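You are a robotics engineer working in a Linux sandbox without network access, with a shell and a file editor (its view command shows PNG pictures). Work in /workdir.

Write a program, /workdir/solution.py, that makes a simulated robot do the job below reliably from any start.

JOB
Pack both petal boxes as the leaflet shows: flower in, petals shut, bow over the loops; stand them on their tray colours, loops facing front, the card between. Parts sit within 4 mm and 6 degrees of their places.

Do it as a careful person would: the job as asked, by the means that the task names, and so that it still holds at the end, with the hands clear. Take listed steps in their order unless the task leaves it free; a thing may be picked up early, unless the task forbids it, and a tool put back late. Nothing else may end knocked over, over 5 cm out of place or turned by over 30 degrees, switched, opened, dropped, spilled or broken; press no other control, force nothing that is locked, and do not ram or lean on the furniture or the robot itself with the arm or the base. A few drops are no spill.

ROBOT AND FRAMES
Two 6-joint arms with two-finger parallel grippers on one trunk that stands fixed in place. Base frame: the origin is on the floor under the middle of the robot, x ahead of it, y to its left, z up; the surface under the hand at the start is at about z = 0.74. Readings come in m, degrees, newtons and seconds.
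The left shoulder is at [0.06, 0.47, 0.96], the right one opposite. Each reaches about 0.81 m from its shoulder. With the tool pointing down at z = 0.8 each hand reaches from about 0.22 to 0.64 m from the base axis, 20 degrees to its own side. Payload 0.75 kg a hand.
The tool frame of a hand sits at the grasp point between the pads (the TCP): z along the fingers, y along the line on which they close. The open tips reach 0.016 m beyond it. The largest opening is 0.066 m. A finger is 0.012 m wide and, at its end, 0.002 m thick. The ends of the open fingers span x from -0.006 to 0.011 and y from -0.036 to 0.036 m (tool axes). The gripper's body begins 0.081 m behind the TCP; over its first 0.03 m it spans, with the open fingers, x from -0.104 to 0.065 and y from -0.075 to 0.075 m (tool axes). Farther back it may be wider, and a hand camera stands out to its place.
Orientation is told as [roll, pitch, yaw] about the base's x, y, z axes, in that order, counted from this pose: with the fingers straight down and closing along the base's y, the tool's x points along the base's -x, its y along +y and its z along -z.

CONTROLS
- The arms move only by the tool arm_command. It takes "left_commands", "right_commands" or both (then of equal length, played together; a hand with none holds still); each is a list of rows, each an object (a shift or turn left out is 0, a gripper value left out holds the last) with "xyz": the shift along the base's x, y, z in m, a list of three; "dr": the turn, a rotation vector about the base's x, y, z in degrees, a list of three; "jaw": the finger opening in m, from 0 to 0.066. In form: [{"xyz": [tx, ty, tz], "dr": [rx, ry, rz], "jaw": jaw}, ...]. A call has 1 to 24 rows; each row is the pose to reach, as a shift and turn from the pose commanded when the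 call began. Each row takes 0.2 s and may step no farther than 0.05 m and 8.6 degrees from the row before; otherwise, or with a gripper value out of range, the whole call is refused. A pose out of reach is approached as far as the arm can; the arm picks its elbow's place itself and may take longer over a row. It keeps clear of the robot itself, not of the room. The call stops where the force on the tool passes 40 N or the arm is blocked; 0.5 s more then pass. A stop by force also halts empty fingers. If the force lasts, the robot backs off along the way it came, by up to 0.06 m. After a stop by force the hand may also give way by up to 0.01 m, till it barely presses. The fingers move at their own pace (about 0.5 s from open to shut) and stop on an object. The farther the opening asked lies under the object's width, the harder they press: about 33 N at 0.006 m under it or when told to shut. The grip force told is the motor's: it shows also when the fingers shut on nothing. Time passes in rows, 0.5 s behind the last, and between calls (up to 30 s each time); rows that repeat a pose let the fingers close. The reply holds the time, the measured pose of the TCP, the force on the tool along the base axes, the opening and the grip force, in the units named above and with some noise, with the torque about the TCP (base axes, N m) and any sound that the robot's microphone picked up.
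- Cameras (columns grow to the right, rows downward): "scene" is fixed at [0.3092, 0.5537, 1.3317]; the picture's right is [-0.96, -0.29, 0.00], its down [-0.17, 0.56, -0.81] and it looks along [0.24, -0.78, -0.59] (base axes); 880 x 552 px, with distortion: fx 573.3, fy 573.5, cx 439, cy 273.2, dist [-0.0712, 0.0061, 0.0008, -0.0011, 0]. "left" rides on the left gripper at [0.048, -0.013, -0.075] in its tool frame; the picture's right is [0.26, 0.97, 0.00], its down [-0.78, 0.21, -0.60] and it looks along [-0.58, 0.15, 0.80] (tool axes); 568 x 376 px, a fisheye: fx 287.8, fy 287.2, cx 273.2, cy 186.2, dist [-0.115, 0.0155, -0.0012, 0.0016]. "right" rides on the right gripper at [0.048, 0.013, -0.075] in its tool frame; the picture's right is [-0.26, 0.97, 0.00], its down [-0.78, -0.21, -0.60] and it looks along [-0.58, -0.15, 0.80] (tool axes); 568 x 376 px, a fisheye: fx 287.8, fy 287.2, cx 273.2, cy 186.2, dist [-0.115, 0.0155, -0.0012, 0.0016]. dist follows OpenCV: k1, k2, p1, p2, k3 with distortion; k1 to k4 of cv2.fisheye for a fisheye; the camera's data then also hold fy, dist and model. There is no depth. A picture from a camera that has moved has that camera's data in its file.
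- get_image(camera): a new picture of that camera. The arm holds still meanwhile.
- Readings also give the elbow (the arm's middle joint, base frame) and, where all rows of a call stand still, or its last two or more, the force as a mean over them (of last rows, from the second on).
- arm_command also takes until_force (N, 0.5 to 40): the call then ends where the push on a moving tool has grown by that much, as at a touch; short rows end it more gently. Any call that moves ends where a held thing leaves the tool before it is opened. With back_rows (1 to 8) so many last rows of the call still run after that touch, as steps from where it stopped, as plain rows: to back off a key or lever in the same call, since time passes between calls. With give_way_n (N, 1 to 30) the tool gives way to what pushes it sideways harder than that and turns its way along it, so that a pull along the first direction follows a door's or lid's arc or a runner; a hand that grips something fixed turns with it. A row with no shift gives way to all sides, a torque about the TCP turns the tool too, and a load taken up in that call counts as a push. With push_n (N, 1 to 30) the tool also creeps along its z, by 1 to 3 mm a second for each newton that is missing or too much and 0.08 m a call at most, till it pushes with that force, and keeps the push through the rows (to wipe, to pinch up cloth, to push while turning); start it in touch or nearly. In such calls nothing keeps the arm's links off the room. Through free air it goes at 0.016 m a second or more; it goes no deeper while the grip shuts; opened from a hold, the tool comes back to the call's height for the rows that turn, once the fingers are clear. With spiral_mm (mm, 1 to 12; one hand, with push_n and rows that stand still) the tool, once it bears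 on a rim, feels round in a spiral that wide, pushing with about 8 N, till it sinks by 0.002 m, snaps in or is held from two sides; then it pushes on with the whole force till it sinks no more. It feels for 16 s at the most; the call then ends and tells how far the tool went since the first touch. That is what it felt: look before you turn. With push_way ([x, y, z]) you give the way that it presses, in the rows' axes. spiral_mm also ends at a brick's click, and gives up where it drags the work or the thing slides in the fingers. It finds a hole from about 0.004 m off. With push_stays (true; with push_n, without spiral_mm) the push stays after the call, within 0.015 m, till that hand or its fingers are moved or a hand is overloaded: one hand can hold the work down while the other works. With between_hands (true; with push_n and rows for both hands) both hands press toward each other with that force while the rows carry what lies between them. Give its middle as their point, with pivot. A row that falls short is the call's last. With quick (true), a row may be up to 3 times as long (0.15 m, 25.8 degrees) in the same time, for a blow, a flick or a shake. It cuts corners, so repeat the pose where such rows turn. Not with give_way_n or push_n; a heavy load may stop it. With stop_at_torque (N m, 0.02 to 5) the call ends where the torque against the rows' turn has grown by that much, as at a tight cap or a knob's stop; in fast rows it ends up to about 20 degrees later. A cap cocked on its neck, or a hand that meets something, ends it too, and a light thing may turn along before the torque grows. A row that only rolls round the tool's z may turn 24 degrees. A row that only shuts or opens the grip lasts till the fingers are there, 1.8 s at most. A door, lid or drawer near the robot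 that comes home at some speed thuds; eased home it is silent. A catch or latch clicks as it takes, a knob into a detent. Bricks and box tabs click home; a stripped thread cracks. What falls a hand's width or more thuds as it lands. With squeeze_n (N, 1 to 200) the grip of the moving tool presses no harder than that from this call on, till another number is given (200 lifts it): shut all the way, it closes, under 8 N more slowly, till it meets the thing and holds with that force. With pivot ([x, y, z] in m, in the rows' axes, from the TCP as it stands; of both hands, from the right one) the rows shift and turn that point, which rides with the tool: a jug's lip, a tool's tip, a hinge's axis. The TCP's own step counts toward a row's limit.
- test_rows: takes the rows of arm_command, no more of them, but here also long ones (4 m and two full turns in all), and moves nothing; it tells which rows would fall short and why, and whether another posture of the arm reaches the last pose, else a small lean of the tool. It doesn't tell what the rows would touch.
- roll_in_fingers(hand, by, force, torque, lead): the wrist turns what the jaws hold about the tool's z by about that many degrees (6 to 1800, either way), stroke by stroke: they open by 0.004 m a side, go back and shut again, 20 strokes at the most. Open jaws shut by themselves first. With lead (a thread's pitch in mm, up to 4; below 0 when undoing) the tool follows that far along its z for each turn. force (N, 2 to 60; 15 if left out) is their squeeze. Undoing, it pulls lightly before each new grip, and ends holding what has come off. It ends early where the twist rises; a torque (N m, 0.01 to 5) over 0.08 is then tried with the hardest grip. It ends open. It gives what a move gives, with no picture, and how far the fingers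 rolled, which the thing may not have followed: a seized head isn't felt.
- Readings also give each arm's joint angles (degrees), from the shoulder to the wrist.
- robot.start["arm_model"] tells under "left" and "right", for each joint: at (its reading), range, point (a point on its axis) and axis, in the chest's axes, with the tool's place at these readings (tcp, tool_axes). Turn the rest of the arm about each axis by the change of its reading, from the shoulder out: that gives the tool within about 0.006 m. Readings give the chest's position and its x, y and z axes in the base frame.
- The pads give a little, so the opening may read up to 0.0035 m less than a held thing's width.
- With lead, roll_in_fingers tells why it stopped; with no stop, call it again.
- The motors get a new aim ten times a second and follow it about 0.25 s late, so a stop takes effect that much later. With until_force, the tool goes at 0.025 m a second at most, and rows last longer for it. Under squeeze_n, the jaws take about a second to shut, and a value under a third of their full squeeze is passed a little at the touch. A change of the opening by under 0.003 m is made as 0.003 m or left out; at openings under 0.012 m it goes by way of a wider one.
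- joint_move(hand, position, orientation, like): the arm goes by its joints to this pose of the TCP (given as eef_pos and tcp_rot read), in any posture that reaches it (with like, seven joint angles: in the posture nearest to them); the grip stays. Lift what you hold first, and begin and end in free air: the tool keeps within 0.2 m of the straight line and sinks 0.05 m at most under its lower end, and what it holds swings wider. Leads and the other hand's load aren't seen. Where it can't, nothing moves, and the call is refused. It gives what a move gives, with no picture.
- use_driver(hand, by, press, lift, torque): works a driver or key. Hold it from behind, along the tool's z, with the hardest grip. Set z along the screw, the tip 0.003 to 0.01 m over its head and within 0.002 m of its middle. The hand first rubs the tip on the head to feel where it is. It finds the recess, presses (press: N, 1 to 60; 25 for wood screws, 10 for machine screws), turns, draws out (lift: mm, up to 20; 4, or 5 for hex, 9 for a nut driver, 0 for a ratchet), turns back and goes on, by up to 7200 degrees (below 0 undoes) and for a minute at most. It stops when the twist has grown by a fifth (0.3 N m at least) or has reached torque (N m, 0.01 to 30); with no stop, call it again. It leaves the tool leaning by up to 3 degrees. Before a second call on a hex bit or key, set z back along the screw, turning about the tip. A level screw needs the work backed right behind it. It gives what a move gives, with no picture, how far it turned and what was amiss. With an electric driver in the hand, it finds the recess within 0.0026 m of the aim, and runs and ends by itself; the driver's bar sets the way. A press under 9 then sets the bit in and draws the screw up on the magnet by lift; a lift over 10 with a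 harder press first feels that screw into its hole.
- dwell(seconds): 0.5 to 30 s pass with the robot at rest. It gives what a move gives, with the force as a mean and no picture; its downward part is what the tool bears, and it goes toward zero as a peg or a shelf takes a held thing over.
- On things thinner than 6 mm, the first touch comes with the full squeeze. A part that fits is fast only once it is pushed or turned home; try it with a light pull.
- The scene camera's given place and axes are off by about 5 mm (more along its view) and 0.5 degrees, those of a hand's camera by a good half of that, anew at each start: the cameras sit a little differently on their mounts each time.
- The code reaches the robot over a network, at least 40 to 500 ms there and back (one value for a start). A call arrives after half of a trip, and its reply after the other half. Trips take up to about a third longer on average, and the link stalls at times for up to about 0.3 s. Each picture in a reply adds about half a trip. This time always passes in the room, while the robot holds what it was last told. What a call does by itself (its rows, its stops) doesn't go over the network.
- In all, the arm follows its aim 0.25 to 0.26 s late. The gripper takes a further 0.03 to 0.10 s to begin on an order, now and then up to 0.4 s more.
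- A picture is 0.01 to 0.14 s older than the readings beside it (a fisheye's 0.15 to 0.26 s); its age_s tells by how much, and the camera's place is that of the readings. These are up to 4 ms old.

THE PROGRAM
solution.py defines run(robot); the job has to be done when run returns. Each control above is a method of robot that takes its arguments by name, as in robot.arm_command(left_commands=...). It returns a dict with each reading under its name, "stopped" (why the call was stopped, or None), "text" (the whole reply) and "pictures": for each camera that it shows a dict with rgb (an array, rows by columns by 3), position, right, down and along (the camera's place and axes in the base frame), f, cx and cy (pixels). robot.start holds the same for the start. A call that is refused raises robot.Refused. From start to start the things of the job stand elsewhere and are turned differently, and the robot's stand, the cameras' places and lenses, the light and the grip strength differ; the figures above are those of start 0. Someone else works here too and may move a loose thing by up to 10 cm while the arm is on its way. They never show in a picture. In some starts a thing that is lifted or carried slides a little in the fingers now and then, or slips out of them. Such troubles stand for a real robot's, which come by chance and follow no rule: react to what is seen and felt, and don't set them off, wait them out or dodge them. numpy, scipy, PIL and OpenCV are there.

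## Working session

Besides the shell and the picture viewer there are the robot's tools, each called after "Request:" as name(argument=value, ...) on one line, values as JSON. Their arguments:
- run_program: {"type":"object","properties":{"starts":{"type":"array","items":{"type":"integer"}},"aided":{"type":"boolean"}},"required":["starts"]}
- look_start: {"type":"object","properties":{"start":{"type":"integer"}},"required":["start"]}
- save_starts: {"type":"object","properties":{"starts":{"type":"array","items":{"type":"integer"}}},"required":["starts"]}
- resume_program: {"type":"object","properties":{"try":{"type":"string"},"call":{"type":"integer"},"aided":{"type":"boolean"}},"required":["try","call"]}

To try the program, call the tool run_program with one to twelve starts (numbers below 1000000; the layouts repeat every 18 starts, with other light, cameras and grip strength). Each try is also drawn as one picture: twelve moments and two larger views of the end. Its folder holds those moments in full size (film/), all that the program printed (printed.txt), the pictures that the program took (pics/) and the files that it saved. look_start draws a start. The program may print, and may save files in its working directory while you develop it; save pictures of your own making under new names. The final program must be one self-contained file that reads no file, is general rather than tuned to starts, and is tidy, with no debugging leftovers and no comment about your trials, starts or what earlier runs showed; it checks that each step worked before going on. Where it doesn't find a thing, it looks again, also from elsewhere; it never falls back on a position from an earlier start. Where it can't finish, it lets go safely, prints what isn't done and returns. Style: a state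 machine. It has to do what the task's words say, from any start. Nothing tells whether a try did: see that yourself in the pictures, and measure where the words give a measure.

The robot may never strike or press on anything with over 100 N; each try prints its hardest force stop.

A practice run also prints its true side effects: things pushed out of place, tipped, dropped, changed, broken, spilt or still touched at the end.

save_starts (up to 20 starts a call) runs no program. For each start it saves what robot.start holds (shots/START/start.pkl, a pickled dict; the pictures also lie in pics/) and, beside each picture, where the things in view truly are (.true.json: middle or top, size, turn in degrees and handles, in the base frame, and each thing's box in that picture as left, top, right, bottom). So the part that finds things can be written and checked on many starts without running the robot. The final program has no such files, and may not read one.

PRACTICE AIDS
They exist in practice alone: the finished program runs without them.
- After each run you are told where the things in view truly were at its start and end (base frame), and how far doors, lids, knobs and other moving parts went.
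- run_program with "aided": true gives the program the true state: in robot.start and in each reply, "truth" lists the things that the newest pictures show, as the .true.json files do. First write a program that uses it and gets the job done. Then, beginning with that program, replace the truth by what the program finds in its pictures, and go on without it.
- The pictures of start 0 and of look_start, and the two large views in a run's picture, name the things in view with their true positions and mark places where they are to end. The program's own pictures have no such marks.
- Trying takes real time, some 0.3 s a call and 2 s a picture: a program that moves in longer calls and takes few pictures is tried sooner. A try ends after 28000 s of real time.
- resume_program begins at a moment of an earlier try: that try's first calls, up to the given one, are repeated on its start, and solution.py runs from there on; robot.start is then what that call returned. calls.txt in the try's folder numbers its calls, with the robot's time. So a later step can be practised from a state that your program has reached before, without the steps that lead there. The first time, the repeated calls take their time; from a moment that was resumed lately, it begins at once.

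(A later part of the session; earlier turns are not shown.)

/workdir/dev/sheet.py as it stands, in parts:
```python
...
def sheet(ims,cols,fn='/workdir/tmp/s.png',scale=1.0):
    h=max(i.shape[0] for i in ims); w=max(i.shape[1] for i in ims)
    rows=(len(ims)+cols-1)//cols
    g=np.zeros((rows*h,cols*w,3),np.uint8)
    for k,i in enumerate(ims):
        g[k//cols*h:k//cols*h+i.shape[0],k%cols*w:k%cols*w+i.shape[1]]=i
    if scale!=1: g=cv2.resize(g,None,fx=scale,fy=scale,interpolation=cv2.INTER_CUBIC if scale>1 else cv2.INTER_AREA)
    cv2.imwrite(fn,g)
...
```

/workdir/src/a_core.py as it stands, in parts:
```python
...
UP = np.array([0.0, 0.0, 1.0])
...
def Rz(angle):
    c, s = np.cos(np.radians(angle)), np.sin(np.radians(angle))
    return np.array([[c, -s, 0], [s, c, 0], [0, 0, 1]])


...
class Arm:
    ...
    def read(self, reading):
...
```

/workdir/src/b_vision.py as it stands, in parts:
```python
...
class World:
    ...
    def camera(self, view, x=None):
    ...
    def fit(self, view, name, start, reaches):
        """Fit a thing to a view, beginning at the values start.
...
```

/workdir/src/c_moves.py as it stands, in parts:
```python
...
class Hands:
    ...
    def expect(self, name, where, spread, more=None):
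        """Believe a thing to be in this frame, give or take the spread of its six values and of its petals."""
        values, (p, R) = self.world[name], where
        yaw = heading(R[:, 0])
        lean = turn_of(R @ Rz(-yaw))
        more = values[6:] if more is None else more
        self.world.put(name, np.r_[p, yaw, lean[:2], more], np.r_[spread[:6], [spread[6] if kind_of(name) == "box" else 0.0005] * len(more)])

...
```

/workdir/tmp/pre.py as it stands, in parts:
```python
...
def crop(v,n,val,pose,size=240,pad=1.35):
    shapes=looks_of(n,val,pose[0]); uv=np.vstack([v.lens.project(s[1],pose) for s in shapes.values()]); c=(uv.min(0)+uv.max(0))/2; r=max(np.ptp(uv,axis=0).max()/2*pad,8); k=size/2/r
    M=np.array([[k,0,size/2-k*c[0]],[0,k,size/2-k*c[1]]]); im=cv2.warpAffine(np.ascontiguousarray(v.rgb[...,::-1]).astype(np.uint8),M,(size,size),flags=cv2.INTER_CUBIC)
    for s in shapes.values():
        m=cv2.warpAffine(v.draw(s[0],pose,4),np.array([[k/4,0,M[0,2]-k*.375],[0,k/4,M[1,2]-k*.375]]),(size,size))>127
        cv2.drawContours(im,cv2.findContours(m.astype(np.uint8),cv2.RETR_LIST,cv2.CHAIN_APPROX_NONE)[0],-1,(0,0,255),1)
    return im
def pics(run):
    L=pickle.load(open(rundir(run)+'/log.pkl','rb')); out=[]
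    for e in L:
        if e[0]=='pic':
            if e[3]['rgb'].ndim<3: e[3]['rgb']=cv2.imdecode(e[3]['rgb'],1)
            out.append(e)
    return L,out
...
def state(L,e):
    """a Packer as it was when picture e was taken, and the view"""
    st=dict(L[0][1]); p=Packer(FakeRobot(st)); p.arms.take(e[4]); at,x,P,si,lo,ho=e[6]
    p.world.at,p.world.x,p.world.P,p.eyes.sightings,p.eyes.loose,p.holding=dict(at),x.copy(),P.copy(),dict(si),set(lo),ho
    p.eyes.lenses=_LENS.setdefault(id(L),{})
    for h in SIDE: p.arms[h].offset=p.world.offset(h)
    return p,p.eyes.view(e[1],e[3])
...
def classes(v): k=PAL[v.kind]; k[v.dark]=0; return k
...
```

Request:
resume_program(try="028_start9", call=154, aided=true)

```text
start 9: the program ran to its end; ended at 442 s after 83 calls; force stops 0; side effects: none; picture: runs/029_start9/film.png
truly, at the start (base frame, m): wooden favour tray middle [0.51, -0.004, 0.749], turned -80.0 degrees; green favour box middle [0.374, -0.015, 0.74], turned 61.0 degrees; yellow wax rose middle [0.258, 0.172, 0.755], turned -19.0 degrees; ribbon bow middle [0.438, 0.282, 0.746], turned 169.0 degrees; pink favour box middle [0.398, -0.227, 0.74], turned 99.0 degrees; purple wax peony middle [0.394, -0.398, 0.75], turned -135.0 degrees; ribbon bow middle [0.259, -0.261, 0.746], turned 107.0 degrees; greeting card middle [0.519, -0.218, 0.773], turned -95.0 degrees; pink box front loop petal middle [0.407, -0.283, 0.757], turned to 72.1 degrees (shut 0.0, open 70.0); pink box left petal middle [0.348, -0.235, 0.752], turned to 72.2 degrees (shut 0.0, open 70.0); pink box right petal middle [0.448, -0.219, 0.752], turned to 72.2 degrees (shut 0.0, open 70.0); pink box back loop petal middle [0.389, -0.171, 0.757], turned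 to 72.1 degrees (shut 0.0, open 70.0); card holder middle [0.519, -0.218, 0.75], turned -95.0 degrees; green box left petal middle [0.33, 0.009, 0.752], turned to 72.2 degrees (shut 0.0, open 70.0); green box back loop petal middle [0.401, 0.035, 0.757], turned to 72.1 degrees (shut 0.0, open 70.0); green box front loop petal middle [0.346, -0.065, 0.757], turned to 72.1 degrees (shut 0.0, open 70.0)
truly, at the end (base frame, m): wooden favour tray middle [0.322, 0.006, 0.749], turned -84.0 degrees; green favour box middle [0.313, 0.096, 0.746], turned 96.0 degrees; yellow wax rose middle [0.314, 0.096, 0.762], turned -13.0 degrees; ribbon bow middle [0.438, 0.282, 0.746], turned 169.0 degrees; pink favour box middle [0.33, -0.083, 0.746], turned 92.0 degrees; ribbon bow middle [0.259, -0.261, 0.746], turned 107.0 degrees; greeting card middle [0.519, -0.218, 0.773], turned -95.0 degrees; green box front loop petal middle [0.316, 0.067, 0.78], turned to 13.9 degrees (shut 0.0, open 70.0); green box back loop petal middle [0.311, 0.122, 0.78], turned to 7.2 degrees (shut 0.0, open 70.0); green box right petal middle [0.344, 0.099, 0.772], turned to 14.3 degrees (shut 0.0, open 70.0); green box left petal middle [0.282, 0.093, 0.772], turned to 16.1 degrees (shut 0.0, open 70.0); pink box back loop petal middle [0.33, -0.061, 0.78], turned to 1.1 degrees (shut 0.0, open 70.0); pink box right petal middle [0.358, -0.082, 0.772], turned to 6.7 degrees (shut 0.0, open 70.0); pink box left petal middle [0.304, -0.084, 0.772], turned to 4.7 degrees (shut 0.0, open 70.0); pink box front loop petal middle [0.331, -0.105, 0.779], turned to 0.7 degrees (shut 0.0, open 70.0); card holder middle [0.519, -0.218, 0.75], turned -95.0 degrees
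truly, parts that move: pink box front loop petal turns from 0 (shut) to 70 (open) degrees: 72.1 at the start, -0 to 72.1 on the way, 0.7 at the end; pink box left petal turns from 0 (shut) to 70 (open) degrees: 72.2 at the start, -0 to 72.2 on the way, 4.7 at the end; pink box right petal turns from 0 (shut) to 70 (open) degrees: 72.2 at the start, -0 to 84 on the way, 6.7 at the end; pink box back loop petal turns from 0 (shut) to 70 (open) degrees: 72.1 at the start, -0 to 72.1 on the way, 1.1 at the end; green box left petal turns from 0 (shut) to 70 (open) degrees: 72.2 at the start, 16 to 72.2 on the way, 16.1 at the end; green box back loop petal turns from 0 (shut) to 70 (open) degrees: 72.1 at the start, 7.2 to 72.9 on the way, 7.2 at the end; green box front loop petal turns from 0 (shut) to 70 (open) degrees: 72.1 at the start, 13.7 to 72.1 on the way, 13.9 at the end; green box right petal turns from 0 (shut) to 70 (open) degrees: 72.7 at the start, 14.3 to 84 on the way, 14.3 at the end
 main(p)
         ~~~~^^^
  File "solution.py", line 1542, in main
    p.sink(c); n=c+' box'
    ~~~~~~^^^
  File "solution.py", line 1437, in sink
    hand, yaw, _ = self.over_box(colour)
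                   ~~~~~~~~~~~~~^^^^^^^^
  File "solution.py", line 1430, in over_box
    raise Trouble(f"the {colour} box does not show on the tray")
<run_path>.Trouble: the green box does not show on the tray
```

```bash
cd /workdir && cut -c1-210 runs/029_start9/notes.txt
```

```text
  c156 r pink box: fit 78 sight 94 sur 1 [333.6 -87.9 751.  -89.2   0.1   0.5  15.1  15.1  19.5  20.7] true [329 -92 749] yaw 90.0 tilt 0.0 [19.3, 28.1, 15.5, 14.8]
  c161 r pink box: fit 93 sight 90 sur 3 [334.  -87.1 748.9 -89.2   0.1   0.4  16.8  12.2  14.1  27.9] true [330 -92 749] yaw 90.0 tilt 0.0 [14.0, 27.4, 16.5, 11.3]
  c163 r pink box: fit 93 sight 88 sur 1 [334.  -86.8 749.2 -89.2   0.1   0.4  16.9  12.1  14.   28. ] true [330 -92 749] yaw 90.0 tilt 0.0 [14.0, 27.4, 16.5, 11.3]
  c168 r pink box: fit 92 sight 90 sur 3 [334.  -87.  748.2 -89.    0.4   0.5   9.9   7.3  11.9  22.9] true [330 -92 746] yaw 90.0 tilt 0.0 [12.4, 23.0, 8.7, 6.7]
  c170 r pink box: fit 92 sight 86 sur 0 [333.9 -87.1 748.3 -89.1   0.4   0.5   9.5   7.2  12.   23.1] true [330 -92 746] yaw 90.0 tilt 0.0 [12.4, 23.0, 8.7, 6.7]
== call 172 t 355 straddled
>> 6 7 0 w 53.8 ([-0.0, -0.0, -0.0, -0.0], 95.0, -90.0)
  c177 r pink box: fit 59 sight 59 sur 3 [334.  -86.7 746.4 -85.3  -0.2   0.    0.8   5.1   1.2   6.1] true [329 -91 746] yaw 94.0 tilt 0.0 [0.3, 6.1, 0.4, 4.2]
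>> 6 -7 0 w 54.1 ([-0.0, -0.0, -0.0, -0.0], 85.0, -90.0)
  c183 r pink box: fit 62 sight 55 sur 3 [333.9 -86.5 746.3 -93.5  -0.2   0.1  -0.3   6.1   1.    5.7] true [330 -91 746] yaw 86.0 tilt 0.0 [0.4, 5.5, 0.3, 4.8]
>> 6 10 0 w 53.8 ([-0.0, -0.0, -0.0, -0.0], 99.0, -86.0)
  c189 r pink box: fit 46 sight 60 sur 2 [333.8 -86.5 746.2 -84.9  -0.1   0.1  -0.1   5.3   1.1   6.6] true [329 -90 746] yaw 98.0 tilt 0.0 [0.3, 5.3, 0.3, 4.9]
>> 6 -10 3 w 54.4 ([-0.0, -0.0, -0.0, -0.0], 85.0, -90.0)
  c195 r pink box: fit 55 sight 61 sur 3 [334.4 -86.2 746.3 -93.6  -0.2   0.1   0.2   6.    0.9   5.6] true [330 -90 746] yaw 86.0 tilt 0.0 [0.5, 5.4, 0.4, 5.0]
>> 15 7 0 w 53.4 ([-0.0, -0.0, -0.0, -0.0], 98.0, -87.0)
  c201 r pink box: fit 49 sight 59 sur 2 [333.8 -86.4 746.2 -85.   -0.1   0.1  -0.4   6.    1.5   6.5] true [329 -90 746] yaw 97.0 tilt 0.0 [0.5, 5.4, 0.4, 5.2]
>> 15 -7 3 w 53.8 ([-0.0, -0.0, -0.0, -0.0], 87.0, -88.0)
  c207 r pink box: fit 56 sight 56 sur 6 [334.3 -85.7 746.4 -92.5  -0.2   0.2   0.2   5.8   0.9   7. ] true [330 -88 746] yaw 89.0 tilt 0.0 [1.6, 7.1, 0.7, 4.8]
>> 15 10 3 w 53.8 ([-0.0, -0.0, -0.0, -0.0], 102.0, -83.0)
  c213 r pink box: fit 26 sight 60 sur 3 [334.1 -86.5 746.1 -84.9  -0.1   0.1  -0.8   6.3   2.2   7.8] true [330 -87 746] yaw 100.0 tilt 0.0 [0.6, 5.4, 0.6, 5.4]
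>> 15 -10 5 w 54.5 ([-0.0, -0.0, -0.0, -0.0], 87.0, -88.0)
  c219 r pink box: fit 14 sight 56 sur 0 [334.3 -86.9 746.  -93.   -0.    0.    0.2   5.    0.7   4.5] true [331 -85 746] yaw 88.0 tilt 0.0 [1.6, 5.5, 1.6, 7.2]
>> 25 12 5 w 53.4 ([-0.0, -0.0, -0.0, -0.0], 103.0, -82.0)
  c225 r pink box: fit 13 sight 76 sur 0 [333.9 -87.1 746.  -85.    0.    0.    0.7   6.1   1.1   6.3] true [329 -84 746] yaw 102.0 tilt 0.0 [0.2, 5.3, 0.4, 4.9]
>> 25 -8 5 w 54.5 ([-0.0, -0.0, -0.0, -0.0], 90.0, -84.0)
  c231 r pink box: fit 10 sight 56 sur 1 [334.4 -87.  746.1 -93.2   0.    0.1   1.    5.    2.8   4.5] true [330 -83 746] yaw 92.0 tilt 0.0 [1.1, 4.7, 0.7, 6.7]
  c234 r pink box: fit 18 sight 84 sur 0 [334.1 -87.1 746.  -92.9   0.    0.    1.    6.2   1.    5.5] true [330 -83 746] yaw 92.0 tilt 0.0 [1.1, 4.7, 0.7, 6.7]
== call 234 t 432 wedged
  c237 l green box: fit 4 sight 90 sur 1 [331.7  92.1 749.   90.8   0.1  -0.   12.   20.   17.1  17.7] true [313  96 746] yaw 96.0 tilt 0.0 [7.2, 16.1, 13.9, 14.3]
Traceback (most recent call last):
  File "solution.py", line 1536, in run
    try: main(p)
         ~~~~^^^
  File "solution.py", line 1542, in main
    p.sink(c); n=c+' box'
    ~~~~~~^^^
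  File "solution.py", line 1437, in sink
    hand, yaw, _ = self.over_box(colour)
                   ~~~~~~~~~~~~~^^^^^^^^
  File "solution.py", line 1430, in over_box
    raise Trouble(f"the {colour} box does not show on the tray")
<run_path>.Trouble: the green box does not show on the tray
```

```bash
cd /workdir
cat > tmp/u6.py <<'E'
exec(open('/workdir/tmp/pre.py').read())
L,ps=pics('29'); ims=[]
print([(i,e[2]) for i,e in enumerate(ps)])
for i in (4,6,8,5):
    p,v=state(L,ps[i]); n='pink box'
    if i==5: p.expect(n,(p.world[n][:3]*[1,1,0]+UP*.746,Rz(-85)),[.001,.001,.0005,1,.5,.5,1],[0,0,0,0])
    f=p.world.fit(v,n,p.world[n],(24,14,8,5,3,3)); val=f.x[p.world.at[n]]; pose=p.world.camera(v,f.x); print(np.round(val[3:],1),f.fitting)
    ims.append(crop(v,n,val,pose,520,1.1))
sheet(ims,2)
E
python3 tmp/u6.py
```

```text
[(0, 'c156 look'), (1, 'c161 look'), (2, 'c163 look'), (3, 'c168 look'), (4, 'c170 look'), (5, 'c175 main'), (6, 'c177 look'), (7, 'c181 main'), (8, 'c183 look'), (9, 'c187 main'), (10, 'c189 look'), (11, 'c193 main'), (12, 'c195 look'), (13, 'c199 main'), (14, 'c201 look'), (15, 'c205 main'), (16, 'c207 look'), (17, 'c211 main'), (18, 'c213 look'), (19, 'c217 main'), (20, 'c219 look'), (21, 'c223 main'), (22, 'c225 look'), (23, 'c229 main'), (24, 'c231 look'), (25, 'c234 look'), (26, 'c237 look')]
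[-89.1   0.5   0.5   9.5   7.2  12.   23. ] 0.9312977099236641
[-85.3  -0.2   0.    0.9   4.9   0.5   6.1] 0.582089552238806
[-93.4  -0.2   0.   -0.1   6.    0.9   5.6] 0.6451612903225806
[-84.8  -0.1  -0.1  -0.1   0.3  -0.    0.1] 0.6
```

View /workdir/tmp/s.png

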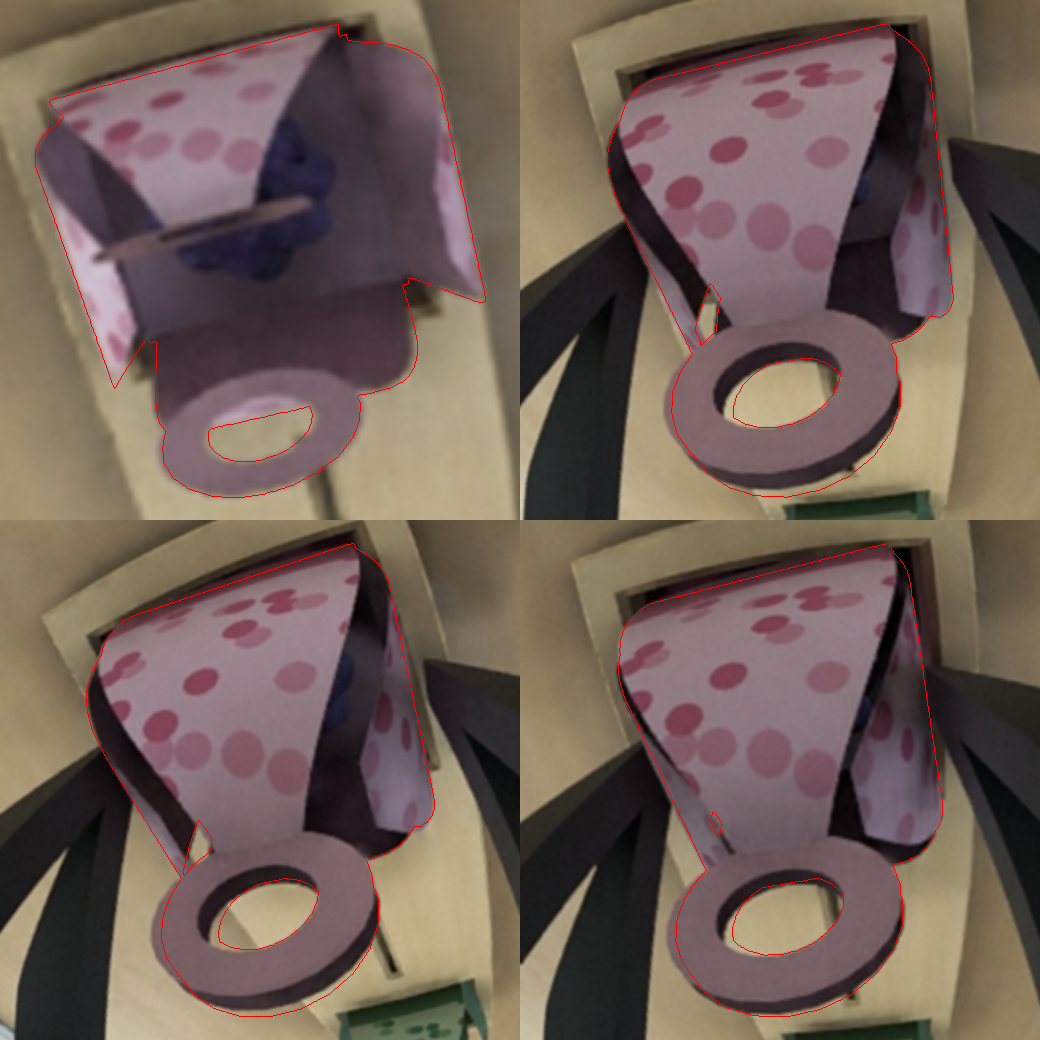

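```bash
cd /workdir && cat > tmp/u7.py <<'E'
exec(open('/workdir/tmp/pre.py').read())
ims=[]
for run,i,n in (('29',4,'pink box'),('29',25,'pink box'),('29',26,'green box'),('29',25,'green box')):
    L,ps=pics(run); p,v=state(L,ps[i]); val=p.world[n]; pose=p.world.camera(v)
    a=crop(v,n,val,pose,400,1.6); v.rgb=classes(v)[...,::-1].astype(np.float32); ims.append(np.vstack([a,crop(v,n,val,pose,400,1.6)]))
sheet(ims,4)
E
python3 tmp/u7.py
```

```text
(no output)
```

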